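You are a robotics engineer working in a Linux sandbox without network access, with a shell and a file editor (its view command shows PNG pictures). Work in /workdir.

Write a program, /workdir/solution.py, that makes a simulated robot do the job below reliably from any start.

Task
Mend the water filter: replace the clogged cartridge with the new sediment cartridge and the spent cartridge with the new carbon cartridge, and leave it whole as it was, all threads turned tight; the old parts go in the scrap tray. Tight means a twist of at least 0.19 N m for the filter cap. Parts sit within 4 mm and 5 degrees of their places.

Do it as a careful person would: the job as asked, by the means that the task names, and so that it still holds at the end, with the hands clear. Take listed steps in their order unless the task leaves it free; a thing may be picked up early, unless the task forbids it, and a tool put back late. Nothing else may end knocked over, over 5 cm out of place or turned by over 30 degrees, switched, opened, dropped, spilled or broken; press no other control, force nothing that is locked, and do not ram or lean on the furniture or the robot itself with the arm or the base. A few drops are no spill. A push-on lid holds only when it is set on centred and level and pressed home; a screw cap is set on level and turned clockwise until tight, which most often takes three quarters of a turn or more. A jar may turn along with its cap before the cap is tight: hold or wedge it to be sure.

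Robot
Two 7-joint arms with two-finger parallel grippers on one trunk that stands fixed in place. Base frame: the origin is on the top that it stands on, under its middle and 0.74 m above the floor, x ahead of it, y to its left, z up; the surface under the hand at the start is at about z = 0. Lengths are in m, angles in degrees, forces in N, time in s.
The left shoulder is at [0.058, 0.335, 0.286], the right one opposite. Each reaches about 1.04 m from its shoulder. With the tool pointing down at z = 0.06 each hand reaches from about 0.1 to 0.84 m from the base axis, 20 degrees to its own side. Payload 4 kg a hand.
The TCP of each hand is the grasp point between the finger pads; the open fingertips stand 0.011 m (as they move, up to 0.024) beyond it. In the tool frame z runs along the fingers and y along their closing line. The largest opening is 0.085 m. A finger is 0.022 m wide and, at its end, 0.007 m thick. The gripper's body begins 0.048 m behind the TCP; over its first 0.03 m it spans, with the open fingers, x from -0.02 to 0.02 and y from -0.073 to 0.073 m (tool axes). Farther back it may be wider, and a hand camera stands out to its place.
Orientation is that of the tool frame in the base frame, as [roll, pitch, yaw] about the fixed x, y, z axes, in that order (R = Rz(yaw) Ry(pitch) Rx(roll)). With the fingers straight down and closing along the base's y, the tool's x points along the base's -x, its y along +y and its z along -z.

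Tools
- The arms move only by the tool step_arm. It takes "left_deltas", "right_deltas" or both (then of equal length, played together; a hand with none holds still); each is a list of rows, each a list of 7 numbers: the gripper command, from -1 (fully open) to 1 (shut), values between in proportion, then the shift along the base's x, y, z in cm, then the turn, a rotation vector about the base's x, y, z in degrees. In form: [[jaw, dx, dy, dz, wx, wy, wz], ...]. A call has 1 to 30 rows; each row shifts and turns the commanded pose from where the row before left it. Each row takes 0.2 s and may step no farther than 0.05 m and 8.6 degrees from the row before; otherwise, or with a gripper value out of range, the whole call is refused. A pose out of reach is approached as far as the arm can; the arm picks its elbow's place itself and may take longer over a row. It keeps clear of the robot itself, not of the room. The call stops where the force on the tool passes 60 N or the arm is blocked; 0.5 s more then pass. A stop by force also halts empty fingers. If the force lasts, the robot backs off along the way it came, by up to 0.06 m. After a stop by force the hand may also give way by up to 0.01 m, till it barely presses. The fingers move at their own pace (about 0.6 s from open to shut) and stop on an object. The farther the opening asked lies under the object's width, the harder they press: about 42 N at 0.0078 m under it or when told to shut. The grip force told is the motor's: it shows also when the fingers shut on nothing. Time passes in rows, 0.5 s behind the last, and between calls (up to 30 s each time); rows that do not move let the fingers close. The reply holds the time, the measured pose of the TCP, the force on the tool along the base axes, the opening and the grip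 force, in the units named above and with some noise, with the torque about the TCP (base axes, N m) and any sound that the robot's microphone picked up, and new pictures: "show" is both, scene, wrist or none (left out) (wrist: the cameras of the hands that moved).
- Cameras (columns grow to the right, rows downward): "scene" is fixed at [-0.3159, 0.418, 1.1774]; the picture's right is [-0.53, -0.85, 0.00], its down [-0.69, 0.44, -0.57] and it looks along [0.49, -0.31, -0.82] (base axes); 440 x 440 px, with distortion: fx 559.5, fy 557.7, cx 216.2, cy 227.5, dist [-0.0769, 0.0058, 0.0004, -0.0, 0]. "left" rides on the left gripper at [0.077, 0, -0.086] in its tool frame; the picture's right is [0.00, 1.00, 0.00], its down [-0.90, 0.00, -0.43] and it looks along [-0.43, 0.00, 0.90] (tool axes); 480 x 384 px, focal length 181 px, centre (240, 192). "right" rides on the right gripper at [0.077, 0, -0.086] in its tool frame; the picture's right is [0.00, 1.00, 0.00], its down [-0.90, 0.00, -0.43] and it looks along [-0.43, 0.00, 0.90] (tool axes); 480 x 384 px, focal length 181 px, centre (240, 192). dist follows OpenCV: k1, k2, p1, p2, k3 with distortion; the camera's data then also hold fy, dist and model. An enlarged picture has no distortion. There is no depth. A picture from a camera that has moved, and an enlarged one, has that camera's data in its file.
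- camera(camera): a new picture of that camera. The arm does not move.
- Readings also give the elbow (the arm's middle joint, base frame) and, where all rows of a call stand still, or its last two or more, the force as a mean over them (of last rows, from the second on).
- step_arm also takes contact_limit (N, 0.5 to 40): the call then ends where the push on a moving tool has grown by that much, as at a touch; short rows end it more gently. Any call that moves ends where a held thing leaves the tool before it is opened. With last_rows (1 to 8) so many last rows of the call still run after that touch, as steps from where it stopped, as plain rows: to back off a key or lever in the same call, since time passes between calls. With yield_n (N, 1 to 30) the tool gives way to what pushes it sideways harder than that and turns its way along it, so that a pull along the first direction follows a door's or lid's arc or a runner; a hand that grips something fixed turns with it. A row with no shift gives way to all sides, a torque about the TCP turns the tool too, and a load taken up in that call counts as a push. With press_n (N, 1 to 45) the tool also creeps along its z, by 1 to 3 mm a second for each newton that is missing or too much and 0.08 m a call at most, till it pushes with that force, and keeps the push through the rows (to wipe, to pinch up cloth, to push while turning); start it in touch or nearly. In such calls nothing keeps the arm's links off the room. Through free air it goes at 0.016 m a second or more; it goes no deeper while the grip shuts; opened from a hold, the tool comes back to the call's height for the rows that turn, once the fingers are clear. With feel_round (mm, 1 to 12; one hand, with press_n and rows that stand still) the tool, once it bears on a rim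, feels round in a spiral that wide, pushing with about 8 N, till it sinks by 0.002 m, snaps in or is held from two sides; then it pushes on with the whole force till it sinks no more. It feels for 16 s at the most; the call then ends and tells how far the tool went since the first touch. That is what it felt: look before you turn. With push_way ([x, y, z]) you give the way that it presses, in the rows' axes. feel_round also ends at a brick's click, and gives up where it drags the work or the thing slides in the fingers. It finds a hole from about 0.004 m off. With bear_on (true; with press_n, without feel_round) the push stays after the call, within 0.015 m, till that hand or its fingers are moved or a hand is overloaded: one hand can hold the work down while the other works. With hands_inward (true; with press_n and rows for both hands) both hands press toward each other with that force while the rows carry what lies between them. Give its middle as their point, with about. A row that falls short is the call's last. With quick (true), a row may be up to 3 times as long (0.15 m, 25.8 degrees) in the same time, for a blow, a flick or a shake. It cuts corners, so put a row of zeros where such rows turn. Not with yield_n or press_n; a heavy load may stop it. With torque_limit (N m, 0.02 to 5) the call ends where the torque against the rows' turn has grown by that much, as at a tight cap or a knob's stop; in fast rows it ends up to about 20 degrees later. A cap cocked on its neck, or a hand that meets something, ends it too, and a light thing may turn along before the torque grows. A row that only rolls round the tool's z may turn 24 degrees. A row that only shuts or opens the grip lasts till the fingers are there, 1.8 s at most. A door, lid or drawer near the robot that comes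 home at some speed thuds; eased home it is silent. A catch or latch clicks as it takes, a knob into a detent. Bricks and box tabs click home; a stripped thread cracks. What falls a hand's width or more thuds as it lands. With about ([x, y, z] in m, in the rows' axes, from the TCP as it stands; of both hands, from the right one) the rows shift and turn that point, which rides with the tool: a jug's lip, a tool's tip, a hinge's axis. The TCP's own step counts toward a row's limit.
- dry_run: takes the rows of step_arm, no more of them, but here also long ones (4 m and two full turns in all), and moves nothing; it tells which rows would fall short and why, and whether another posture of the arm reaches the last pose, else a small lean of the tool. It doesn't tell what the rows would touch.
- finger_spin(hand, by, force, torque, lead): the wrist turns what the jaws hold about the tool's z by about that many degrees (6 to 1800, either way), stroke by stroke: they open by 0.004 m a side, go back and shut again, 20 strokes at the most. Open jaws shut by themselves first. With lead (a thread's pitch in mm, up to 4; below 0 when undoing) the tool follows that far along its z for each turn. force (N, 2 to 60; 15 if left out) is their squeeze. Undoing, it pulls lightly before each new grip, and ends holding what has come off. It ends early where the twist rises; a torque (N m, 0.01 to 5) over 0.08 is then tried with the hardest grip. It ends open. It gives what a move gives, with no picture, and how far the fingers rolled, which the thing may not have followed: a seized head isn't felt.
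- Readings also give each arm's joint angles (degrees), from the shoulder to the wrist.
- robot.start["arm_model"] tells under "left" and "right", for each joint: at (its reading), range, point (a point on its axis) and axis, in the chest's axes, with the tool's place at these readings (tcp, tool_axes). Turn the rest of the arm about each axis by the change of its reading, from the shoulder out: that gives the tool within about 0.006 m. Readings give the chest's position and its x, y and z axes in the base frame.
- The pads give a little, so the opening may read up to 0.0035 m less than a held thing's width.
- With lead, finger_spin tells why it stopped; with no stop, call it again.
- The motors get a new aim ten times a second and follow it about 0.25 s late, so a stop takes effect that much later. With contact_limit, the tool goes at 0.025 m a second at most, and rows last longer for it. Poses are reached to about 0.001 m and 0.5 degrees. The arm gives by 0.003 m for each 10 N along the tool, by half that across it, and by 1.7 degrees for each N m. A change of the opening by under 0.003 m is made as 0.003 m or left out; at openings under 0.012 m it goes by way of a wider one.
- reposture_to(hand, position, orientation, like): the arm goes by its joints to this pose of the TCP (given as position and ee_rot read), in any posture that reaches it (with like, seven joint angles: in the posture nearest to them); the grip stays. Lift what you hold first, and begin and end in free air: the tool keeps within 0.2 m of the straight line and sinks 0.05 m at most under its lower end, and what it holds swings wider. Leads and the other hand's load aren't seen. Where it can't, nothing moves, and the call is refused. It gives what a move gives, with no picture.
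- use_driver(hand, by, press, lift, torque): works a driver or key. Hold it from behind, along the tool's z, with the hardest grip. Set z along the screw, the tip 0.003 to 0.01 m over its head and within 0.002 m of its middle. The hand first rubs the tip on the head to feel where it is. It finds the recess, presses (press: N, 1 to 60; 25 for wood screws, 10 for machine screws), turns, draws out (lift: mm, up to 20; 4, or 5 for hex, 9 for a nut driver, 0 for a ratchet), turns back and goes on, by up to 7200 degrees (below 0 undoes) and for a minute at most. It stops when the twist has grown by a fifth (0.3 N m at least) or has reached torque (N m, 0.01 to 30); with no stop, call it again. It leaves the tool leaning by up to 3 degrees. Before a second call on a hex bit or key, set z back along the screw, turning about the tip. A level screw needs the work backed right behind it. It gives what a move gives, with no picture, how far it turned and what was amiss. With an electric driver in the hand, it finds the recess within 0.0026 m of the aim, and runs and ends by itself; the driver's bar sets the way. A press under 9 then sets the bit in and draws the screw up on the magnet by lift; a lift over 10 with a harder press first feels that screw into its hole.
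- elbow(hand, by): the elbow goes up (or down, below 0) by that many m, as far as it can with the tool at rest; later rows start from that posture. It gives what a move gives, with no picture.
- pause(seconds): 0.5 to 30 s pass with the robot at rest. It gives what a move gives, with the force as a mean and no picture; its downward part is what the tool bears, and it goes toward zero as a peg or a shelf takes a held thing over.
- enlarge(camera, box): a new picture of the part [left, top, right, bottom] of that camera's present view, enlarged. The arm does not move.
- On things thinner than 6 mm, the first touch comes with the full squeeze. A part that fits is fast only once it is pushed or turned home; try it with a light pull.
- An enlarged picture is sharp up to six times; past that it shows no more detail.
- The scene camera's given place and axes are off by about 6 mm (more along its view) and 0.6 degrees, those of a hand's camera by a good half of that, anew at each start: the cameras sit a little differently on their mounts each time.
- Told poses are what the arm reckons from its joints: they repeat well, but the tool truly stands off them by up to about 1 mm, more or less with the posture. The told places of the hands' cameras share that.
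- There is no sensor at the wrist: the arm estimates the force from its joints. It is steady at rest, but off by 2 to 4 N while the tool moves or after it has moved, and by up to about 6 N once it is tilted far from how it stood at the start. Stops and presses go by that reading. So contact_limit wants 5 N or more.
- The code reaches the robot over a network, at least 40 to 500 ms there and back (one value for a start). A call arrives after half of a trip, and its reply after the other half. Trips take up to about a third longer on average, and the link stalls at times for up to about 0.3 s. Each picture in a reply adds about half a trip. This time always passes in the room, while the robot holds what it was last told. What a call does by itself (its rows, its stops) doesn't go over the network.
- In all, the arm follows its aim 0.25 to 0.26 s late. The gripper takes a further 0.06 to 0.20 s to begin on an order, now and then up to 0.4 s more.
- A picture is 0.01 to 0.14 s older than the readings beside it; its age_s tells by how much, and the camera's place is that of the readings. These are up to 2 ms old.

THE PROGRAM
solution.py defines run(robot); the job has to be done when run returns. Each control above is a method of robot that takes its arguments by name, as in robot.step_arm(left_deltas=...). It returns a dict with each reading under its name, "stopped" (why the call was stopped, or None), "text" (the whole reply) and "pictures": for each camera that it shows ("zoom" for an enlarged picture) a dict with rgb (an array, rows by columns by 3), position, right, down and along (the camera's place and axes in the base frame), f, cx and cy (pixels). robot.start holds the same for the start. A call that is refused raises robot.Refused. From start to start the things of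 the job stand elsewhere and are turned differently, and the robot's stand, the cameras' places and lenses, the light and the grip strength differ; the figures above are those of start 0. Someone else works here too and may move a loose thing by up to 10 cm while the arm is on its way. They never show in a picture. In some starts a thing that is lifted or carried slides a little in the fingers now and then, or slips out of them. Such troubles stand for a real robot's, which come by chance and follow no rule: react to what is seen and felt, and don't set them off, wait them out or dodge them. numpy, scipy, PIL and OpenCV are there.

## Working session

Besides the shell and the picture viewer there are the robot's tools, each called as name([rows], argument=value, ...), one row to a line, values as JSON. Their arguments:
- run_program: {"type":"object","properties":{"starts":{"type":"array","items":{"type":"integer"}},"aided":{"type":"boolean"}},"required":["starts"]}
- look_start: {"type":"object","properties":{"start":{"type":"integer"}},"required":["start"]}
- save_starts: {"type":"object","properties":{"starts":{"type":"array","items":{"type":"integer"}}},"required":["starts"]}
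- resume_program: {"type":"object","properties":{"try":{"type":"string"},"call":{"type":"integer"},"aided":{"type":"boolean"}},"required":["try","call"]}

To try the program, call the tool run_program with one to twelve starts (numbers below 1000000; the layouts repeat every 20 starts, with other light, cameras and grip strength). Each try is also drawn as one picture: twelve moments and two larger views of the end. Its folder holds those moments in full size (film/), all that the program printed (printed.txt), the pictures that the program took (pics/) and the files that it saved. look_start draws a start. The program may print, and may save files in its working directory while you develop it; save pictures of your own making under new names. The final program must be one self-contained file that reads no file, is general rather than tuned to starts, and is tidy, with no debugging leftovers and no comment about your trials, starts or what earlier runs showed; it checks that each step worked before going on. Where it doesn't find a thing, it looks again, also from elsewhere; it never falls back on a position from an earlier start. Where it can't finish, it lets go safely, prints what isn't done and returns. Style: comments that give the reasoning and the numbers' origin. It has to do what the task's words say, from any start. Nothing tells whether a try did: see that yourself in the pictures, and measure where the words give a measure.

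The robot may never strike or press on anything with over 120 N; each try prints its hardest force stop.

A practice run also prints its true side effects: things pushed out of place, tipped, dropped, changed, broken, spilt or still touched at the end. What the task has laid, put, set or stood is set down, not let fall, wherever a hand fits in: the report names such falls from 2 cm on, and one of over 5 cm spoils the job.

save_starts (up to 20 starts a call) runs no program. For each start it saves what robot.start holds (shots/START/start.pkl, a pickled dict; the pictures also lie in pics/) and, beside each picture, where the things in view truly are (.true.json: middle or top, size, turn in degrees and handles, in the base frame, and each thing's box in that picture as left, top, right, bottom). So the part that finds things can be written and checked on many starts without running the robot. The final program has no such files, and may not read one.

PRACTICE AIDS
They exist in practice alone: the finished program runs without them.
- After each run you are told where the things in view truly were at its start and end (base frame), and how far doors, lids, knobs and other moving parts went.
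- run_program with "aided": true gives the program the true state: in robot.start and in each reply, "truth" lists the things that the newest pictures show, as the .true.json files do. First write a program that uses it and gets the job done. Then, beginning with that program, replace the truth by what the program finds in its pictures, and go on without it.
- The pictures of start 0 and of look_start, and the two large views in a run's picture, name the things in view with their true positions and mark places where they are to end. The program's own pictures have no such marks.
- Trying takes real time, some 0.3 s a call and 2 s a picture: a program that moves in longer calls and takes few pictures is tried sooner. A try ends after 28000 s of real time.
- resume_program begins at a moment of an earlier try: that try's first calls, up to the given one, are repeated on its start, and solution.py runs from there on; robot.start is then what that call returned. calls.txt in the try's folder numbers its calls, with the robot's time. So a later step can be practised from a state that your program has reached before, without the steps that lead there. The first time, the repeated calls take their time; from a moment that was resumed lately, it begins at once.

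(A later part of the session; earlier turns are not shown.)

```bash
cd /workdir && ls && cat build.sh && wc -l src/*.py && cat src/a_vision.py
```

```text
__pycache__
build.sh
core.py
dev
list.py
pics
runs
shots
solution.py
src
start0
#!/bin/bash
# ./build.sh        -> final solution.py ;  ./build.sh dev -> with recorder and trace
cd /workdir
cat src/a_vision.py src/b_arm.py src/c_bench.py src/d_job.py > core.py
if [ "$1" = dev ]; then cat core.py dev/rec.py dev/trace.py > solution.py; else cp core.py solution.py; fi
python -m py_compile solution.py && wc -l core.py
  455 src/a_vision.py
  247 src/b_arm.py
  180 src/c_bench.py
  518 src/d_job.py
 1400 total
"""Mends the water filter in the order of its leaflet: caps off, old cartridges out, new ones in, caps on.

The parts are all cylinders of known size. Each is found by its colours in a wide picture of a hand camera and then
measured by its edges in an enlarged one. Every step starts from where its part is seen to be, so a step that goes
wrong (a thing moved, slid or slipped) is simply taken again. Lengths are in m, angles in degrees, forces in N.
"""
from collections import namedtuple
from contextlib import suppress
from copy import copy
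from functools import partial

import cv2
import numpy as np
from scipy.optimize import least_squares
from scipy.spatial.transform import Rotation

UP = np.array([0.0, 0.0, 1.0])

# Sizes of the product, measured in pictures. Heights are over the table.
CAP_RADIUS, CAP_LENGTH, CAP_BEVEL, CAP_BORE = 0.029, 0.046, 0.003, 0.0245
CARTRIDGE_RADIUS, CARTRIDGE_LENGTH, CARTRIDGE_BEVEL = 0.0195, 0.125, 0.0013
HOLE_RADIUS, END_PIECE = 0.0059, 0.008      # a cartridge's hole, and the length of its coloured ends
BEVEL_STEEPNESS = 4 / 3                     # a bevel's height over its width
PLATE_HALF, PLATE_TOP, PLATE_AHEAD = np.array([0.064, 0.114]), 0.034, 0.010
HOUSINGS = np.array([[0, 0.058, 0], [0, -0.058, 0]])    # from their common middle
BORE_RADIUS, NECK_RADIUS, NECK_TOP = 0.0222, 0.0237, 0.135
COLLAR_RADIUS, COLLAR_TOP, COLLAR_HALF = 0.029, 0.123, 0.002
SEATED = 0.1005                             # middle of a cartridge on its seat
SEATED_TOP = SEATED + CARTRIDGE_LENGTH / 2
PITCH, THREAD_TURNS = 0.003, 3
CAP_HOME = COLLAR_TOP + CAP_LENGTH / 2      # middle of a cap that is screwed down
CAP_SET_ON = CAP_HOME + PITCH * THREAD_TURNS
TRAY_HALF, TRAY_RIM, TRAY_FLOOR = np.array([0.095, 0.100]), 0.035, 0.004
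LEAFLET_HALF, LEAFLET_TOP, LEAFLET_SLOPE = np.array([0.097, 0.210]), 0.265, 1.6

# Colours as (red over green, blue over green, lightness), in logarithms and relative to the table's wood in the
# same picture: that takes out the light and the camera's cast.
COLOURS = {'wood': (0, 0, 0), 'white': (-0.19, 0.33, 0.15), 'grey': (-0.08, 0.27, -0.7), 'black': (-0.13, 0.29, -1.3),
           'blue': (-0.55, 0.77, -0.3), 'red': (0.76, 0.28, -0.35), 'green': (-1.0, -0.07, -0.3),
           'brown': (0.3, -0.16, -0.95), 'olive': (-0.36, 0.14, 0.0)}


# ---------------------------------------------------------------------------------------------------------- geometry

def unit(vector):
    return vector / np.maximum(np.linalg.norm(vector, axis=-1, keepdims=True), 1e-9)


def dot(a, b):
    return np.sum(a * b, -1, keepdims=True)


def turn(vector):
    """The rotation matrix of a rotation vector."""
    return Rotation.from_rotvec(vector, degrees=True).as_matrix()


def swing(start, end):
    """The shortest rotation vector that turns one unit vector into another."""
    axis = np.cross(start, end)
    return unit(axis) * np.degrees(np.arctan2(np.linalg.norm(axis), start @ end))


def bearing(vector):
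    return np.degrees(np.arctan2(vector[1], vector[0]))


def wrapped(angle):
    return (angle + 180) % 360 - 180


def at_height(point, z):
    return np.array([point[0], point[1], z])


def apart(a, b):
    """Distance as seen from above."""
    return np.linalg.norm(np.asarray(a)[..., :2] - np.asarray(b)[..., :2], axis=-1)


def grid(*ranges):
    """All combinations of the values, one to a row."""
    return np.stack(np.meshgrid(*ranges, indexing='ij'), -1).reshape(-1, len(ranges)).astype(float)


def span(half, step):
    """Values from -half to half, zero among them."""
    return np.linspace(-half, half, 2 * max(1, round(half / step)) + 1)


def offsets(*ranges):
    """Like grid, but the smallest come first."""
    steps = grid(*ranges)
    return steps[np.argsort(np.abs(steps).sum(1))]


def border(half, z):
    """Points round a level rectangle, about 2 cm apart."""
    return np.vstack([grid(span(half[0], 0.02), [-half[1], half[1]], [z]),
                      grid([-half[0], half[0]], span(half[1], 0.02), [z])])


def arc(centre, axis, first, radius, angles):
    """Points and tangents on circles; the angles are in radians from the direction `first`."""
    spoke = np.cos(angles) * first + np.sin(angles) * np.cross(axis, first)
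    points = centre + radius * spoke
    return points, np.broadcast_to(np.cross(axis, spoke), points.shape)


def ring(centre, axis, radius, count):
    first = unit(np.cross(axis, [0.36, 0.48, 0.8]))      # any direction that is not a part's axis
    return arc(centre, axis, first, radius, np.linspace(0, 2 * np.pi, count, endpoint=False)[:, None])


def joined(curves):
    return tuple(np.concatenate(column, axis=-2) for column in zip(*curves))


def silhouette(eye, centre, axis, radius, half, count, bevels=(0, 0)):
    """Points and tangents round the outline that cylinders show to the eye. The bevels are those of top and foot."""
    height = dot(eye - centre, axis)
    across = eye - centre - height * axis
    graze = np.arccos(radius / np.maximum(np.linalg.norm(across, axis=-1, keepdims=True), 1.001 * radius))
    share = np.linspace(-0.92, 0.92, count)[:, None]
    curves = []
    for end, bevel in zip((1, -1), bevels):
        # Where the end face shows, its far rim is the outline, otherwise its near rim.
        face_seen = end * height > half
        middle = centre + end * (half - BEVEL_STEEPNESS * bevel) * axis
        angles = np.where(face_seen, np.pi + share * (np.pi - graze), share * graze)
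        points, tangents = arc(middle, axis, unit(across), radius, angles)
        spokes = (points - middle) / radius
        bevel_seen = dot(BEVEL_STEEPNESS * spokes + end * axis, eye - points) > 0
        curves.append((points + (bevel_seen != face_seen) * bevel * (BEVEL_STEEPNESS * end * axis - spokes), tangents))
    for side in (1, -1):
        points = arc(centre + share[::2] * half * axis, axis, unit(across), radius, side * graze)[0]
        curves.append((points, np.broadcast_to(axis, points.shape)))
    return joined(curves)


def gaps(spheres, columns):
    """How far each sphere (x, y, z, radius) is from the nearest upright column (x, y, radius, foot, top)."""
    beside = apart(spheres[:, None], columns) - columns[:, 2]
    above = spheres[:, None, 2] - columns[:, 4]
    return np.hypot(np.maximum(beside, 0), np.maximum(above, 0)).min(1) - spheres[:, 3]


# ---------------------------------------------------------------------------------------------------------- pictures

class View:
    """One picture of a hand camera, with the place that it was taken from."""

    def __init__(self, picture, mount, opening):
        self.picture = picture
        self.rgb = cv2.GaussianBlur(picture['rgb'].astype(np.float32), (0, 0), 0.8)
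        self.middle = np.array([picture['cx'], picture['cy']]) - 0.5     # pixels are counted by their middles
        self.told_axes = np.array([picture[key] for key in ('right', 'down', 'along')]).T
        # `mount` is the camera's own shift and turn from the place that is told.
        self.eye = picture['position'] + self.told_axes @ mount[:3]
        self.axes = self.told_axes @ turn(mount[3:])
        rows, columns = np.indices(self.rgb.shape[:2])
        right, down = (columns - self.middle[0]) / picture['f'], (rows - self.middle[1]) / picture['f']
        # The fingertips are 0.125 m off and show from a slope of 0.18 down, the palm from 0.71; 8 mm for the mount.
        self.past_hand = (down < 0.1) | (down < 0.64) & (np.abs(right) < (opening / 2 - 0.008) / 0.125)
        self.clear = self.past_hand.astype(np.uint8)
        self.labels = None

    def project(self, points):
        local = (points - self.eye) @ self.axes
        return local[..., :2] / np.maximum(local[..., 2:], 0.01) * self.picture['f'] + self.middle

    def pixel_size(self, points):
        return max((points.reshape(-1, 3).mean(0) - self.eye) @ self.axes[:, 2], 0.01) / self.picture['f']

    def cover(self, columns, margin):
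        """From now on, what these columns (x, y, radius, foot, top) hide counts as out of sight."""
        self.clear = self.past_hand.astype(np.uint8)
        columns = np.minimum(columns, [np.inf] * 4 + [self.eye[2] - 0.03])     # nothing higher is in the picture
        spokes = ring(np.zeros(3), UP, 1, 16)[0] * (columns[:, None, 2:3] + margin)
        rims = np.hstack([columns[:, None, [0, 1, end]] + spokes for end in (3, 4)])
        for rim in np.round(self.project(rims)).astype(np.int32):
            cv2.fillConvexPoly(self.clear, cv2.convexHull(rim), 0)

    def sample(self, image, pixels):
        """The image's values at these pixels, and 1 where they are in sight."""
        height, width = self.clear.shape
        columns, rows = np.moveaxis(np.round(pixels).astype(int), -1, 0)
        inside = (columns >= 0) & (columns < width) & (rows >= 0) & (rows < height)
        index = np.clip(rows, 0, height - 1), np.clip(columns, 0, width - 1)
        return image[index], self.clear[index] * inside

    def tints(self):
        """Every pixel's colour in the terms of COLOURS."""
        red, green, blue = np.moveaxis(self.rgb + 1, -1, 0)
        # Wide limits round the hue of the wood, which fills much of any wide picture.
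        woody = (red > 1.15 * green) & (red < 1.65 * green) & (red > 1.5 * blue) & (red < 4 * blue) & (red > 50)
        wood = np.median(self.rgb[woody] if woody.any() else self.rgb.reshape(-1, 3), axis=0)
        red, green, blue = np.moveaxis(np.log((self.rgb + 8) / (wood + 8)), -1, 0)   # 8 calms the grain in the dark
        return np.stack([red - green, blue - green, (red + green + blue) / 3], -1)

    def share(self, colours, points):
        """For each set of points: the share of those in sight that has one of the colours, and the share in sight."""
        if self.labels is None:
            # Shadows change the lightness, so it counts less than the hue.
            misses = (self.tints()[..., None, :] - np.array(list(COLOURS.values()))) * [1, 1, 0.3]
            self.labels = np.sum(misses ** 2, -1).argmin(-1)
        labels, seen = self.sample(self.labels, self.project(points))
        hits = np.array([name in colours for name in COLOURS])[labels] * seen
        return hits.sum(-1) / np.maximum(seen.sum(-1), 1), seen.mean(-1)

    def normals(self, points, tangents):
        return unit(self.project(points + 1e-4 * tangents) - self.project(points))[..., ::-1] * [1, -1]

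    def sharpest(self, points, tangents):
        """Which of these outlines have the clearest change across them, judged over three widths."""
        pixels, normals, best = self.project(points), self.normals(points, tangents), set()
        for width in (0.0005, 0.0012, 0.0025):
            step = normals * max(1.5, width / self.pixel_size(points))
            inner, inner_seen = self.sample(self.rgb, pixels - step)
            outer, outer_seen = self.sample(self.rgb, pixels + step)
            change = np.linalg.norm(outer - inner, axis=-1) / (np.linalg.norm(outer + inner, axis=-1) / 2 + 20)
            # Strong edges count no more than fair ones, and a hidden point as a faint one.
            best.add(np.where(inner_seen & outer_seen, np.tanh(change / 0.12), 0.25).mean(-1).argmax())
        return best

    def edges(self, points, tangents, reach):
        """The sharpest edge within reach of each point: its pixel, its normal and a weight (0 if hidden or faint)."""
        pixels, normals = self.project(points), self.normals(points, tangents)
        steps = span(max(2.0, reach / self.pixel_size(points)) + 1.5, 0.5)
        line = (pixels[:, None] + steps[:, None] * normals[:, None]).astype(np.float32)
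        profile = cv2.remap(self.rgb, line[..., 0], line[..., 1], cv2.INTER_LINEAR, borderMode=cv2.BORDER_REPLICATE)
        slope = np.linalg.norm(profile[:, 4:] - profile[:, :-4], axis=-1)
        peak = slope[:, 1:-1].argmax(1) + 1
        before, best, after = (slope[np.arange(len(peak)), peak + shift] for shift in (-1, 0, 1))
        between = np.clip((before - after) / 2 / np.minimum(before - 2 * best + after, -1e-6), -1, 1)
        found = pixels + (steps[peak + 2] + between * (steps[1] - steps[0]))[:, None] * normals
        # The grain alone makes slopes of up to about 3 grey levels.
        return found, normals, np.clip((best - 3) / 8, 0, 1) * self.sample(self.rgb, pixels)[1]

    def fit(self, outline, centres, axes, shift, tilt=0.0):
        """Lays outline(eye, centre, axis) on the picture's edges. It starts from the first of the given poses and
        from the likeliest ones, and may be off them by about `shift` (along x, y and z) and `tilt`.

        Returns the share of the outline in sight that has an edge right under it, the centre and the axis."""
        centres, axes = np.broadcast_arrays(centres, axes)
        spread = np.array([*shift, tilt, tilt, tilt])
        size = self.pixel_size(centres)
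        noise = max(0.0002 / size, 0.6)     # in pixels: the sizes are known to 0.2 mm, an edge to 0.6 pixels

        def settle(start):
            def pose(numbers):
                return centres[start] + (numbers * spread)[:3], turn((numbers * spread)[3:]) @ axes[start]

            def misses(numbers):
                return dot(self.project(outline(self.eye, *pose(numbers))[0]) - found, normals)[:, 0] / noise

            numbers = np.zeros(6)
            for reach in (0.002, 0.0012, 0.0007, 0.0004):
                found, normals, weights = self.edges(*outline(self.eye, *pose(numbers)), reach)
                # An edge far off the outline belongs to something else; arcsinh lets it count less.
                numbers = least_squares(lambda x: np.append(weights * np.arcsinh(misses(x)), x), numbers, max_nfev=8).x
            points, tangents = outline(self.eye, *pose(numbers))
            found, normals, weights = self.edges(points, tangents, max(0.0012, 4 * size))
            seen = max(self.sample(self.rgb, self.project(points))[1].sum(), len(points) / 3)
            return np.sum((np.abs(misses(numbers)) < 2.5) & (weights > 0.2)) / seen, *pose(numbers)

        starts = {0} | self.sharpest(*outline(self.eye, centres[:, None], axes[:, None]))
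        return max(map(settle, sorted(starts)), key=lambda result: result[0])


# ------------------------------------------------------------------------------------------------------------ things

class Part:
    """A cap or a cartridge. Its axis points to its top, which is a cap's closed end."""

    def __init__(self, name, colours):
        self.name, self.colours = name, colours
        self.is_cap = name.endswith('cap')
        self.radius = CAP_RADIUS if self.is_cap else CARTRIDGE_RADIUS
        self.half = (CAP_LENGTH if self.is_cap else CARTRIDGE_LENGTH) / 2
        self.centre, self.axis = None, UP
        self.housing = None     # the number of the housing that it is in or on
        self.lost = True        # then its place is only where it was last
        self.measured = False   # whether its edges have been seen in its place, and not just its colours

    @property
    def upright(self):
        return self.axis[2] > 0.7

    @property
    def lying(self):
        return abs(self.axis[2]) < 0.7

    def nearby(self, reach, step, rise=0.0):
        """Its own pose and poses round it, as (centres, axes)."""
        steps = offsets(span(reach, step), span(reach, step), span(rise, 0.004) if rise else [0],
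                        span(12, 3) if self.lying else [0])
        return self.centre + steps[:, :3], turn(steps[:, 3:] * UP) @ self.axis

    def surround(self, margin):
        """Points round it; of a cartridge in a housing only round the end that stands out."""
        ends = (self.half, -self.half if self.is_cap or self.housing is None else self.half - END_PIECE)
        return np.vstack([ring(self.centre + end * self.axis, self.axis, self.radius + margin, 12)[0] for end in ends])

    def outline(self, eye, centre, axis):
        """Points and tangents along the edges that it shows at about its present pose."""
        curves = []
        if self.is_cap or self.housing is None:
            bevels = (CAP_BEVEL, 0) if self.is_cap else (CARTRIDGE_BEVEL, CARTRIDGE_BEVEL)
            curves.append(silhouette(eye, centre, axis, self.radius, self.half, 21, bevels))
        # An end that faces the eye by a slope of 0.1 or more shows a ring within it and a band round it.
        height = self.axis @ (eye - self.centre)
        if abs(height) - self.half > 0.1 * np.linalg.norm(eye - self.centre):
            if not self.is_cap:
                inner, band, bevel = HOLE_RADIUS, END_PIECE, CARTRIDGE_BEVEL
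            elif height > 0:
                inner, band, bevel = CAP_RADIUS - CAP_BEVEL, BEVEL_STEEPNESS * CAP_BEVEL, CAP_BEVEL
            else:
                inner, band, bevel = CAP_BORE, 0, 0
            axis = np.sign(height) * axis
            middle = centre + (self.half - band / 2) * axis
            curves += [ring(centre + self.half * axis, axis, inner, 32),
                       silhouette(eye, middle, axis, self.radius, band / 2, 15, (bevel, 0))]
        return joined(curves)

    def fit(self, view, reach, rise=0.0003):
        """Its pose by its edges, as (quality, centre, axis). Its height is known to about `rise`."""
        return view.fit(self.outline, *self.nearby(reach, 0.002), (0.002, 0.002, rise), 2 if self.lying else 0)

    def settle(self, centre, axis):
        """Takes over a measured pose. What it rests on gives its height and its tilt better than a picture does."""
        self.centre, self.lost, self.measured = at_height(centre, self.centre[2]), False, True
        self.axis = unit(at_height(axis, 0)) if self.lying else np.sign(axis[2]) * UP

    def open_upward(self, view):
        """A cap's closed end is lighter in its middle than at its rim; its open end is far darker there."""
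        top = self.centre + self.half * UP
        middle, rim = (np.median(view.sample(view.rgb, view.project(ring(top, UP, radius, 24)[0]))[0][:, 2])
                       for radius in (CAP_RADIUS / 2, (CAP_RADIUS + CAP_BORE) / 2))
        return middle < 0.75 * rim

    def likeness(self, view, centres, axes, margin=0.005):
        """How well each pose has the part's colours just inside its outline and none just outside: up to 1, and
        nan where too little of it is in sight."""
        def share(change):
            return view.share(self.colours, silhouette(view.eye, centres[..., None, :], axes[..., None, :],
                                                       self.radius + change, self.half + change, 9)[0])
        (core, seen), (inside, _), (outside, seen_outside) = share(-self.radius / 2), share(-margin), share(margin)
        return np.where((seen > 0.55) & (seen_outside > 0.4), (core + inside) / 2 - outside, np.nan)

    def search(self, view, centres, axes):
        """The best of these poses by its colours, improved nearby: (likeness, centre, axis)."""
        centres, axes = np.broadcast_arrays(centres, axes)
        spine = centres[:, None] + self.half * np.array([[0.6], [0], [-0.6]]) * axes[:, None]
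        likely = view.share(self.colours, spine)[0] > 0.5
        if not likely.any():
            return 0, centres[0], axes[0]
        centres, axes = centres[likely], axes[likely]
        best = np.nan_to_num(self.likeness(view, centres, axes, 0.006)).argmax()
        steps = grid(span(0.008, 0.002), span(0.008, 0.002), [0] if axes[best, 2] > 0.99 else span(9, 3))
        centres, axes = centres[best] + steps * [1, 1, 0], turn(steps * UP) @ axes[best]
        best = np.nan_to_num(self.likeness(view, centres, axes, 0.002)).argmax()
        return np.nan_to_num(self.likeness(view, centres[best], axes[best])), centres[best], axes[best]

    def columns(self):
        """The room that it takes, slice by slice."""
        count = 3 if self.is_cap else 7
        rise = self.half / count * abs(self.axis[2]) + self.radius * np.linalg.norm(self.axis[:2])
        middles = self.centre + np.outer(np.linspace(-1, 1, count) * self.half * (1 - 1 / count), self.axis)
        return np.array([[x, y, self.radius, z - rise, z + rise] for x, y, z in middles])


def mouth_outline(eye, foot, axis):
    """The edges at the top of an open housing."""
    return joined([ring(foot + NECK_TOP * axis, axis, BORE_RADIUS, 32),
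                   ring(foot + NECK_TOP * axis, axis, NECK_RADIUS, 32),
                   silhouette(eye, foot + (COLLAR_TOP - COLLAR_HALF) * axis, axis, COLLAR_RADIUS, COLLAR_HALF, 17)])


class Fixture:
    """The filter, the tray or the leaflet: something that stands on the table at a pose (x, y, yaw).

    `shape` is the room that it takes, as columns. `inside` are points that show its colours, `outside` points
    beside it that do not. `turns` are the yaws at which it is looked for at first."""

    def __init__(self, name, colours, shape, inside, outside, turns):
        self.name, self.colours, self.shape, self.turns = name, colours, shape, turns
        self.inside, self.outside = inside, outside
        self.pose, self.lost = None, True

    def placed(self, points, poses=None):
        """Its own points in the base frame, for its present pose or for each of the given ones."""
        poses = self.pose if poses is None else poses
        return points @ np.swapaxes(turn(poses * UP), -1, -2) + (poses * [1, 1, 0])[..., None, :]

    def within(self, points, half, ahead=0.0):
        """Whether points lie over a rectangle whose middle is `ahead` of its origin."""
        if self.lost:
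            return np.zeros(points.shape[:-1], bool)
        own = (points - at_height(self.pose, 0)) @ turn(self.pose * UP)
        return np.all(np.abs(own[..., :2] - [ahead, 0]) < half, -1)

    def likeness(self, view, poses):
        inside, seen = view.share(self.colours, self.placed(self.inside, poses))
        outside, seen_outside = view.share(self.colours, self.placed(self.outside, poses))
        return np.where((seen > 0.6) & (seen_outside > 0.6), inside - outside, np.nan)

    def search(self, view, poses):
        """The best of these poses by its colours, improved nearby: (likeness, pose)."""
        likely = view.share(self.colours, self.placed(self.inside[::5], poses))[0] > 0.5
        if not likely.any():
            return 0, poses[0]
        pose = poses[likely][np.nan_to_num(self.likeness(view, poses[likely])).argmax()]
        poses = pose + grid(span(0.024, 0.003), span(0.024, 0.003), span(8, 2))
        scores = np.nan_to_num(self.likeness(view, poses))
        return scores.max(), poses[scores >= scores.max() - 0.02].mean(0)

    def columns(self):
        return np.column_stack([self.placed(self.shape[:, :3] * [1, 1, 0])[:, :2], self.shape[:, 2:]])


def slab(half, top):
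    """Columns that fill a rectangle."""
    return grid(span(half[0] - 0.01, 0.02), span(half[1] - 0.01, 0.02), [0.014], [0], [top])


def make_filter():
    """Its origin lies between the housings; x points to the tap and y to the inlet."""
    ahead = np.array([PLATE_AHEAD, 0, 0])
    housings = grid([0], HOUSINGS[:, 1], [COLLAR_RADIUS], [0], [NECK_TOP])
    tap = grid([0.056, 0.075, 0.095, 0.112], [0], [0.012], [0], [0.115])
    inlet = [[PLATE_AHEAD, 0.125, 0.012, 0, 0.025]]
    shape = np.vstack([slab(PLATE_HALF, PLATE_TOP) + [*ahead, 0, 0], housings, tap, inlet])
    return Fixture('filter', ('white', 'blue'), shape, border(PLATE_HALF - 0.008, PLATE_TOP) + ahead,
                   border(PLATE_HALF + 0.016, PLATE_TOP / 2) + ahead, range(-90, 90, 10))


def make_tray():
    rim = np.array([[x, y, 0.008, 0, TRAY_RIM] for x, y, _ in border(TRAY_HALF - 0.003, 0)])
    return Fixture('tray', ('red',), rim, border(TRAY_HALF - 0.010, TRAY_RIM), border(TRAY_HALF + 0.016, TRAY_RIM / 2),
                   range(-40, 50, 10))


def make_leaflet():
    """It faces along its own -x and leans back from its foot."""
    def face(depths, ys):
        return np.array([[depth - LEAFLET_HALF[0], y, max(0, depth) * LEAFLET_SLOPE] for depth, y in grid(depths, ys)])
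    shape = slab(LEAFLET_HALF, 0)
    shape[:, 4] = np.minimum((shape[:, 0] + LEAFLET_HALF[0] + 0.01) * LEAFLET_SLOPE, LEAFLET_TOP)
    depths, width = np.linspace(0.01, 0.09, 8), LEAFLET_HALF[1]
    inside = np.vstack([face([0.01], span(width - 0.01, 0.02)), face(depths, [0.01 - width, width - 0.01])])
    outside = np.vstack([face([-0.012], span(width, 0.02)), face(depths, [-0.015 - width, width + 0.015])])
    return Fixture('leaflet', ('white',), shape, inside, outside, range(-60, 70, 10))
```

```bash
cd /workdir && cat src/b_arm.py
```

```text
# -------------------------------------------------------------------------------------------------------------- arms

WIDE_OPEN = 0.085
FINGER_REACH = 0.0255       # how far under the TCP the shut fingers' corners come, at any lean up to 45 degrees
UPPER_ARM, FOREARM, HAND = 0.4208, 0.3146, 0.3095       # from the arm model: shoulder, elbow, wrist, TCP
FINGERS_DOWN = np.diag([1.0, -1.0, -1.0])               # the camera is then on the side of +x

Pose = namedtuple('Pose', 'position axes')


class Trouble(Exception):
    """A step has not gone as it should."""


def raised(pose, by):
    return Pose(pose.position + by * UP, pose.axes)


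def level_with(pose, height):
    return Pose(at_height(pose.position, height), pose.axes)


def tool_axes(yaw, lean=0):
    """Fingers down, with the camera toward `yaw`. A lean tips the wrist toward the camera's side."""
    return turn(yaw * UP) @ turn([0, lean, 0]) @ FINGERS_DOWN


def yaw_and_lean(axes):
    """Splits tool axes into a yaw and a rotation vector that is applied before it."""
    lean = swing(-UP, axes[:, 2])
    yaw = bearing(turn(-lean) @ axes[:, 0])
    return yaw, turn(-yaw * UP) @ lean


def hand_spheres(pose, opening):
    """The hand as spheres (x, y, z, radius); the first two are the fingertips."""
    half = opening / 2
    pairs = [(0, half + 0.004, 0.010, 0.013), (0, half + 0.012, -0.015, 0.016), (0, 0.036 + half / 2.5, -0.048, 0.022),
             (0, 0.048, -0.072, 0.025), (0.083, 0.024, -0.098, 0.028)]
    spheres = np.array([(x, side * y, z, radius) for x, y, z, radius in pairs for side in (1, -1)]
                       + [(0.045, 0, -0.115, 0.03), (0, 0, -0.085, 0.04)]
                       + [(0, 0, -z, 0.048) for z in np.arange(0.13, HAND + 0.02, 0.045)])
    return np.column_stack([pose.position + spheres[:, :3] @ pose.axes.T, spheres[:, 3]])


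def foremost(spheres):
    return np.max(spheres[:, 0] + spheres[:, 3])


class Arm:
    """One arm with its hand and camera.

    The rows of a call are steps from the commanded pose, which is not told, so it is kept here as `aim`."""

    def __init__(self, robot, side):
        self.robot, self.side = robot, side
        self.sign = 1 if side == 'left' else -1
        self.shoulder = np.array([0.058, 0.335 * self.sign, 0.286])
        self.mount = np.zeros(6)                # how its camera is off the place that is told
        self.parked = False
        self.asked_opening = WIDE_OPEN
        self.held, self.grip = None, None       # the part in the hand, and its (centre, axis) in the tool's frame
        self.note(robot.start)
        self.aim = self.pose

    def note(self, reply):
        axes = Rotation.from_euler('xyz', reply[self.side + '_ee_rot'], degrees=True).as_matrix()
        self.pose = Pose(np.array(reply[self.side + '_position']), axes)
        self.opening = reply[self.side + '_opening']
        joints = reply[self.side + '_joint angles']
        self.wrist_roll = -self.sign * joints[6]
        # The first joint ends at 175. It gets near that only if the upper arm has tipped over backward.
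        self.wound_up = abs(joints[0]) > 130
        if self.held:
            part = self.held
            part.centre, part.axis = self.pose.position + axes @ self.grip[0], axes @ self.grip[1]
            if not self.grips(part) or 'left the tool' in (reply['stopped'] or ''):
                self.held, self.aim, part.lost = None, self.pose, True
                raise Trouble(f'the {part.name} slipped out of the fingers')

    def grips(self, part):
        return abs(self.opening + 0.001 - 2 * part.radius) < 0.004     # the pads give by up to 3.5 mm

    def hold(self, part):
        """Takes it that the part rides with the hand from its present place on. The jaws centre it between them."""
        self.held, part.housing = part, None
        centre, axis = np.array([part.centre - self.pose.position, part.axis]) @ self.pose.axes * [1, 0, 1]
        self.grip = centre, unit(axis)

    def spheres(self, pose):
        """The room that the hand and its load take at a pose."""
        spheres = hand_spheres(pose, self.opening)
        if not self.held:
            return spheres
        spine = self.grip[0] + np.outer(np.linspace(-1, 1, 5) * (self.held.half - 0.7 * self.held.radius), self.grip[1])
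        return np.vstack([spheres, np.column_stack([pose.position + spine @ pose.axes.T, [self.held.radius] * 5])])

    def placing(self, centre, axes):
        """The pose with these axes that has the held part's middle at `centre`."""
        return Pose(centre - axes @ self.grip[0], axes)

    def righted(self):
        """The axes nearest to the present ones that have the held part upright."""
        return turn(swing(self.aim.axes @ self.grip[1], UP)) @ self.aim.axes

    # What it can reach

    def heading(self, point):
        """The yaw at which the wrist's last joint is in the middle of its range over this point."""
        return bearing(point - self.shoulder)

    def posture(self, pose):
        """With the elbow up: how far the wrist is from the shoulder, how far it is bent and how far it is rolled."""
        reach = pose.position - HAND * pose.axes[:, 2] - self.shoulder
        distance, way = np.linalg.norm(reach), unit(reach)
        along = (UPPER_ARM ** 2 - FOREARM ** 2 + distance ** 2) / (2 * distance)
        elbow = along * way + np.sqrt(max(UPPER_ARM ** 2 - along ** 2, 0)) * unit(UP - way[2] * way)
        forearm = unit(reach - elbow) @ pose.axes
        return distance, np.degrees(np.arccos(forearm[2])), bearing(forearm)

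    def reaches(self, pose, most_roll=125):
        """The joints allow 0.243 to 0.735 m, a bend of 117 and a roll of 175. The rest is margin, also because the
        arm sets its elbow as it likes. A wrist right over the shoulder would swing the whole arm round, and one
        more than 0.2 m over the middle would meet the other arm."""
        distance, bend, roll = self.posture(pose)
        wrist = pose.position - HAND * pose.axes[:, 2]
        return (0.26 < distance < 0.705 and 15 < bend < 110 and abs(roll) < most_roll
                and apart(wrist, self.shoulder) > 0.15 and self.sign * wrist[1] > -0.2)

    def path(self, start, goal, step):
        """Poses from start to goal. The wrist goes round the shoulder and rolls the way that its joint allows."""
        ends = start, goal
        (yaw, lean), (last_yaw, last_lean) = (yaw_and_lean(end.axes) for end in ends)
        first, last = (end.position - HAND * end.axes[:, 2] - self.shoulder for end in ends)

        def poses(yaw_change, count):
            for share in np.linspace(0, 1, count + 1):
                axes = turn((yaw + share * yaw_change) * UP) @ turn(lean + share * (last_lean - lean)) @ FINGERS_DOWN
                radius = (1 - share) * np.hypot(*first[:2]) + share * np.hypot(*last[:2])
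                heading = bearing(first) + share * wrapped(bearing(last) - bearing(first))
                wrist = self.shoulder + turn(heading * UP) @ [radius, 0, 0]
                height = (1 - share) * start.position[2] + share * goal.position[2]
                yield Pose(at_height(wrist + HAND * axes[:, 2], height), axes)

        def last_roll(yaw_change):
            rolls = np.unwrap([self.posture(pose)[2] for pose in poses(yaw_change, 16)], period=360)
            return abs(rolls[-1] + 360 * round((self.wrist_roll - rolls[0]) / 360))

        change = wrapped(last_yaw - yaw)
        if abs(change) > 10 or apart(*(end.position for end in ends)) > 0.05:
            change = min((change, change - 360, change + 360), key=last_roll)
        fine = np.array(self.rows(list(poses(change, 16))))
        # A row may turn 8.6 degrees.
        need = max(np.linalg.norm(fine[:, 1:4], axis=1).max() / 100 / step, np.linalg.norm(fine[:, 4:], axis=1).max() / 8)
        return list(poses(change, max(1, int(np.ceil(16 * need)))))

    # Moving

    def rows(self, poses):
        jaw = 1 - 2 * self.asked_opening / WIDE_OPEN
        return [[jaw, *(100 * (to.position - at.position)).tolist(),
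                 *Rotation.from_matrix(to.axes @ at.axes.T).as_rotvec(degrees=True).tolist()]
                for at, to in zip(poses, poses[1:])]

    def follow(self, poses, **options):
        """Goes from the first pose, which is the aim, through the others. Returns why it was stopped, or None."""
        self.parked = False
        for first in range(0, len(poses) - 1, 30):
            piece = poses[first:first + 31]
            reply = self.robot.step_arm(**{self.side + '_deltas': self.rows(piece)}, **options)
            self.aim = piece[-1]
            self.note(reply)
            stopped = reply['stopped']
            if stopped and 'on the row' not in stopped:
                self.aim = self.pose
            elif stopped or 'press_n' in options:
                # A touch and a press change only the height; the arm gives 0.3 mm for each newton.
                height = self.pose.position[2] - 0.0003 * options.get('press_n', 0)
                self.aim = level_with(self.aim, height)
            if stopped:
                return stopped
        return None

    def arrived(self, goal):
        return (np.linalg.norm(self.pose.position - goal.position) < 0.004
                and np.linalg.norm(self.pose.axes - goal.axes) < 0.05)      # about 2 degrees

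    def move(self, goal, step=0.03):
        """Through free air. A row that is out of reach falls short without a stop, so the arrival is checked."""
        if np.allclose(self.aim.position, goal.position, atol=3e-4) and np.allclose(self.aim.axes, goal.axes, atol=3e-3):
            return
        for _ in range(2):
            poses = self.path(self.aim, goal, step)
            stopped = self.follow(poses + poses[-1:])       # a row at rest lets it settle
            if stopped:
                raise Trouble(f'the {self.side} arm was stopped: {stopped}')
            # In free air the reading is the aim but for the joints' friction, which is under a millimetre.
            if np.linalg.norm(self.pose.position - goal.position) < 0.0015 and self.arrived(goal):
                return
            self.aim = self.pose
        if not self.arrived(goal):
            raise Trouble(f'the {self.side} arm did not reach its goal')

    def feel(self, distance, limit=6, step=0.004):
        """Goes slowly up or down till it is held back. Tells whether it was. A limit under 5 N trips by itself."""
        goal = raised(self.aim, distance)
        count = int(np.ceil(abs(distance) / step))
        stopped = self.follow([raised(self.aim, by) for by in np.linspace(0, distance, count + 1)], contact_limit=limit)
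        if not stopped and not self.arrived(goal):
            self.aim = self.pose
            raise Trouble(f'the {self.side} arm did not reach its goal')
        return bool(stopped)

    def roll(self, angle, rise=0.0, **options):
        """Turns the upright tool anticlockwise as seen from above. A row may roll 24 degrees."""
        count = int(np.ceil(abs(angle) / 23.5))
        return self.follow([Pose(self.aim.position + share * rise * UP, turn(share * angle * UP) @ self.aim.axes)
                            for share in np.linspace(0, 1, count + 1)], **options)

    def open_to(self, opening):
        """0 is the full squeeze."""
        self.asked_opening = min(opening, WIDE_OPEN)
        self.follow([self.aim, self.aim])

    def command(self, name, **arguments):
        """One of the controls that move the arm by themselves."""
        reply = getattr(self.robot, name)(hand=self.side, **arguments)
        self.note(reply)
        self.aim = self.pose
        return reply

    # Looking

    def view(self):
        return View(self.robot.camera(camera=self.side)['pictures'][self.side], self.mount, self.opening)

    def enlarge(self, wide, points):
        """An enlarged picture round these points of the present wide one."""
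        pixels = wide.project(points)
        low, high = pixels.min(0), pixels.max(0)
        # The box has the picture's shape, 5 to 4; it gains nothing under a sixth of its size.
        half = np.array([5, 4]) * int(np.clip(np.ceil(np.max((high - low) / 2 / [5, 4])), 8, 48))
        middle = np.clip(np.round((low + high) / 2), half, [480, 384] - half).astype(int)
        reply = self.robot.enlarge(camera=self.side, box=[*(middle - half).tolist(), *(middle + half).tolist()])
        return View(reply['pictures']['zoom'], self.mount, self.opening)
```

```bash
cd /workdir && cat src/c_bench.py
```

```text
# ------------------------------------------------------------------------------------------------------------- bench

# The robot's fixed parts as columns. The mast leans backward from its foot.
MAST = np.array([[0, 0, 0.06, 0, 0.11], [-0.09, 0, 0.115, 0, 1]])
ROBOT = np.vstack([MAST, grid([0.06], [0.33, -0.33], [0.06], [0], [0.35])])
GOOD_FIT = 0.62     # a part that is there has edges under 0.7 of its outline or more
MOVED = 0.13        # somebody may move a thing by 0.1 m; the rest is for the error of its last place


def table(step):
    """Points all over the table, as far as the arms reach."""
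    return grid(np.arange(0, 0.8, step), span(0.7, step), [0])


def disc(centre, radius):
    return np.vstack([ring(centre, UP, share * radius, 12)[0] for share in (0.3, 0.65, 1)])


class Bench:
    """What stands where, as the pictures have shown it."""

    def __init__(self):
        # The leaflet comes first: until it is known, a corner of it looks like the filter's plate.
        self.leaflet, self.filter, self.tray = self.fixtures = [make_leaflet(), make_filter(), make_tray()]
        self.caps = [Part('first cap', ('blue',)), Part('second cap', ('blue',))]
        self.old = [Part('clogged cartridge', ('brown',)), Part('spent cartridge', ('grey', 'olive'))]
        self.new = [Part('sediment cartridge', ('white',)), Part('carbon cartridge', ('black', 'green'))]
        self.parts = self.caps + self.old + self.new
        # The caps and old cartridges are found with the filter. Which old one is which shows once it is open.
        for housing, (cap, old) in enumerate(zip(self.caps, self.old)):
            for part, height in ((cap, CAP_HOME), (old, SEATED)):
                part.housing, part.centre, part.lost, part.measured = housing, height * UP, False, True
        self.cells = table(0.02)
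        self.bare = np.zeros(len(self.cells), bool)     # the cells where wood was seen last
        self.far_edge = 0.0     # how far ahead the table has been seen to go; beyond it there may be a wall

    def housing(self, number):
        return self.filter.placed(HOUSINGS)[number]

    def move_filter(self, pose):
        self.filter.pose, self.filter.lost = pose, False
        for part in self.parts:
            if part.housing is not None:
                part.centre = at_height(self.housing(part.housing), part.centre[2])

    def fix_housing(self, number, place):
        """One housing has been measured; the filter then points from there to where the other was."""
        housings = self.filter.placed(HOUSINGS)
        housings[number] = at_height(place, 0)
        yaw = bearing(housings[0] - housings[1]) - 90
        self.move_filter(at_height(housings[number] - turn(yaw * UP) @ HOUSINGS[number], yaw))

    def housing_under(self, part):
        """The free housing that a part may have dropped into or onto. The hand goes on by up to 8 cm after a slip."""
        taken = [other.housing for other in self.parts if other.is_cap == part.is_cap]
        near = [number for number in (0, 1) if number not in taken and apart(part.centre, self.housing(number)) < 0.08]
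        return min(near, key=lambda number: apart(part.centre, self.housing(number)), default=None)

    def in_tray(self, points):
        return self.tray.within(points, TRAY_HALF - 0.015)

    def on_plate(self, points):
        return self.filter.within(points, PLATE_HALF, PLATE_AHEAD)

    def restings(self, part, places):
        """The poses in which a part may rest at these places, as (centres, axes): standing, and lying."""
        heights = TRAY_FLOOR * self.in_tray(places) + PLATE_TOP * self.on_plate(places)
        grounds = np.column_stack([places[:, :2], heights])
        ways = turn(np.outer(range(0, 180, 15), UP)) @ [1.0, 0, 0]
        return [(grounds + part.half * UP, UP),
                (np.repeat(grounds + part.radius * UP, len(ways), 0), np.tile(ways, (len(places), 1)))]

    def columns(self, without=None):
        """The room that the known things take, the robot aside."""
        things = self.fixtures + [part for part in self.parts if part.housing is None or not self.filter.lost]
        return np.vstack([np.empty((0, 5))] + [it.columns() for it in things if not it.lost and it is not without])

    def free_places(self, part, near):
        """Places on bare table where a hand has room round the part, the nearest first."""
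        places = self.cells[self.bare & (self.cells[:, 0] > 0.17) & (apart(self.cells[:, None], ROBOT).min(1) > 0.2)]
        places = places[np.argsort(apart(places, near))]
        # Besides the room for the fingers, 5 cm to anything that is not wood keeps it off the table's edge.
        places = places[apart(places[:, None], self.cells[~self.bare]).min(1) > 0.05]
        spheres = np.column_stack([places, np.full(len(places), part.radius)])
        return places[gaps(spheres, np.vstack([self.columns(part), ROBOT])) > 0.06]

    def tray_places(self, part):
        """Places toward the tray's corners that are clear of its rim and of what is in it."""
        places = self.tray.placed(np.vstack([grid([out, -out], [-out, out], [TRAY_FLOOR]) for out in (0.045, 0.06)]))
        spheres = np.column_stack([places, np.full(len(places), part.radius)])
        return places[gaps(spheres, self.columns(part)) > 0.003]

    def update(self, view, held=()):
        """Takes from a wide picture whatever it tells."""
        for fixture in self.fixtures:
            view.cover(np.vstack([self.columns(fixture), ROBOT]), 0.004)
            self.track_fixture(fixture, view)
        for part in self.parts:
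            # A cartridge seen through a housing must not pass for a loose one, so the filter has to be known.
            if part.housing is None and part not in held and not self.filter.lost:
                self.cover_others(view, part)
                self.track_part(part, view)
        view.cover(np.vstack([self.columns(), ROBOT]), 0.008)
        wood, seen = view.share(('wood',), self.cells[:, None])
        self.bare[seen > 0] = wood[seen > 0] > 0
        if self.bare.sum() > 3:     # one or two cells may be strays
            self.far_edge = max(self.far_edge, np.sort(self.cells[self.bare, 0])[-3])

    def track_fixture(self, fixture, view):
        """In the right place the likeness is about 0.8 or more, and it drops by 0.3 for each centimetre."""
        present = 0 if fixture.lost else fixture.likeness(view, fixture.pose)
        gain = 0.25 if fixture is self.filter else 0.1      # the filter's place is measured better by its housings
        if not present < 1 - gain:
            return
        places = self.cells if fixture.lost else self.cells[apart(self.cells, fixture.pose) < MOVED]
        likeness, pose = fixture.search(view, (places[:, None] + np.outer(fixture.turns, UP)).reshape(-1, 3))
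        if likeness < max(present + gain, 0.65):
            return
        if fixture is not self.filter:
            fixture.pose, fixture.lost = pose, False
        elif not fixture.lost or self.is_filter(view, pose):
            self.move_filter(pose)

    def is_filter(self, view, pose):
        """A white patch is taken for the filter if it has the caps that are on, or lies near where the filter was."""
        feet = self.filter.placed(HOUSINGS, pose)
        tops = [disc(at_height(feet[cap.housing], cap.centre[2] + cap.half / 2), CAP_RADIUS / 2)
                for cap in self.caps if cap.housing is not None and not cap.lost]
        if not tops:
            return apart(pose, self.filter.pose) < MOVED
        return np.min(view.share(('blue',), np.array(tops))) > 0.7

    def cover_others(self, view, part):
        """Leaves in sight where the part may be. It can be told from the plate and the tray unless it is white."""
        columns = np.vstack([self.columns(part), ROBOT])
        view.cover(columns[(columns[:, 4] > TRAY_RIM) | ('white' in part.colours)], 0.008)

    def track_part(self, part, view):
        """In the right place the likeness is over 0.7. An old cartridge shows too little colour from above."""
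        present = 0 if part.lost else part.likeness(view, part.centre, part.axis)
        if not present < (0.3 if part.measured else 0.75) or part in self.old and not part.lost:
            return
        places = table(0.008)
        if not part.lost:
            places = places[apart(places, part.centre) < MOVED]
        # What is not ringed by wood or tray is beyond the table. Of that ring it hides up to a third by itself if
        # it stands, and two thirds if it lies.
        ringed = view.share(('wood', 'red'), ring(places[:, None], UP, part.radius + 0.012, 12)[0])[0]
        if part.centre is not None:
            ringed[self.on_plate(places)] = 1
        found = [(0, None, None)]
        if np.any(ringed > 0.6):
            found.append(part.search(view, *self.restings(part, places[ringed > 0.6])[0]))
        if np.any(ringed > 0.3) and part.centre is not None and (present < 0.3 or part.lying):
            # It may have fallen. Seen aslant, standing and lying look alike, and standing is the likelier.
            likeness, centre, axis = part.search(view, *self.restings(part, places[ringed > 0.3])[1])
            found.append((likeness - 0.1, centre, axis))
        likeness, centre, axis = max(found, key=lambda result: result[0])
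        if likeness > max(present + 0.15, 0.6):
            part.centre, part.axis, part.lost, part.measured = centre, axis, False, False

    def examine(self, part, wide, zoom):
        """Settles how a loose part rests: as it is thought to, or standing or lying where its colours are."""
        self.cover_others(wide, part)
        self.cover_others(zoom, part)
        places = part.centre + offsets(span(0.03, 0.005), span(0.03, 0.005), [0])
        poses = [(part.centre, part.axis)] + [part.search(wide, *poses)[1:] for poses in self.restings(part, places)]
        if part.is_cap:
            poses += [(centre, -axis) for centre, axis in poses[1:]]
        guesses = [copy(part) for _ in poses]
        for guess, pose in zip(guesses, poses):
            guess.centre, guess.axis = pose
        (quality, *pose), guess = max(((guess.fit(zoom, 0.01), guess) for guess in guesses), key=lambda x: x[0][0])
        if quality < GOOD_FIT:
            part.lost = True
            return
        part.centre, part.axis = guess.centre, guess.axis
        part.settle(*pose)
        if part.is_cap and not part.lying:
            part.axis = -UP if part.open_upward(zoom) else UP
```

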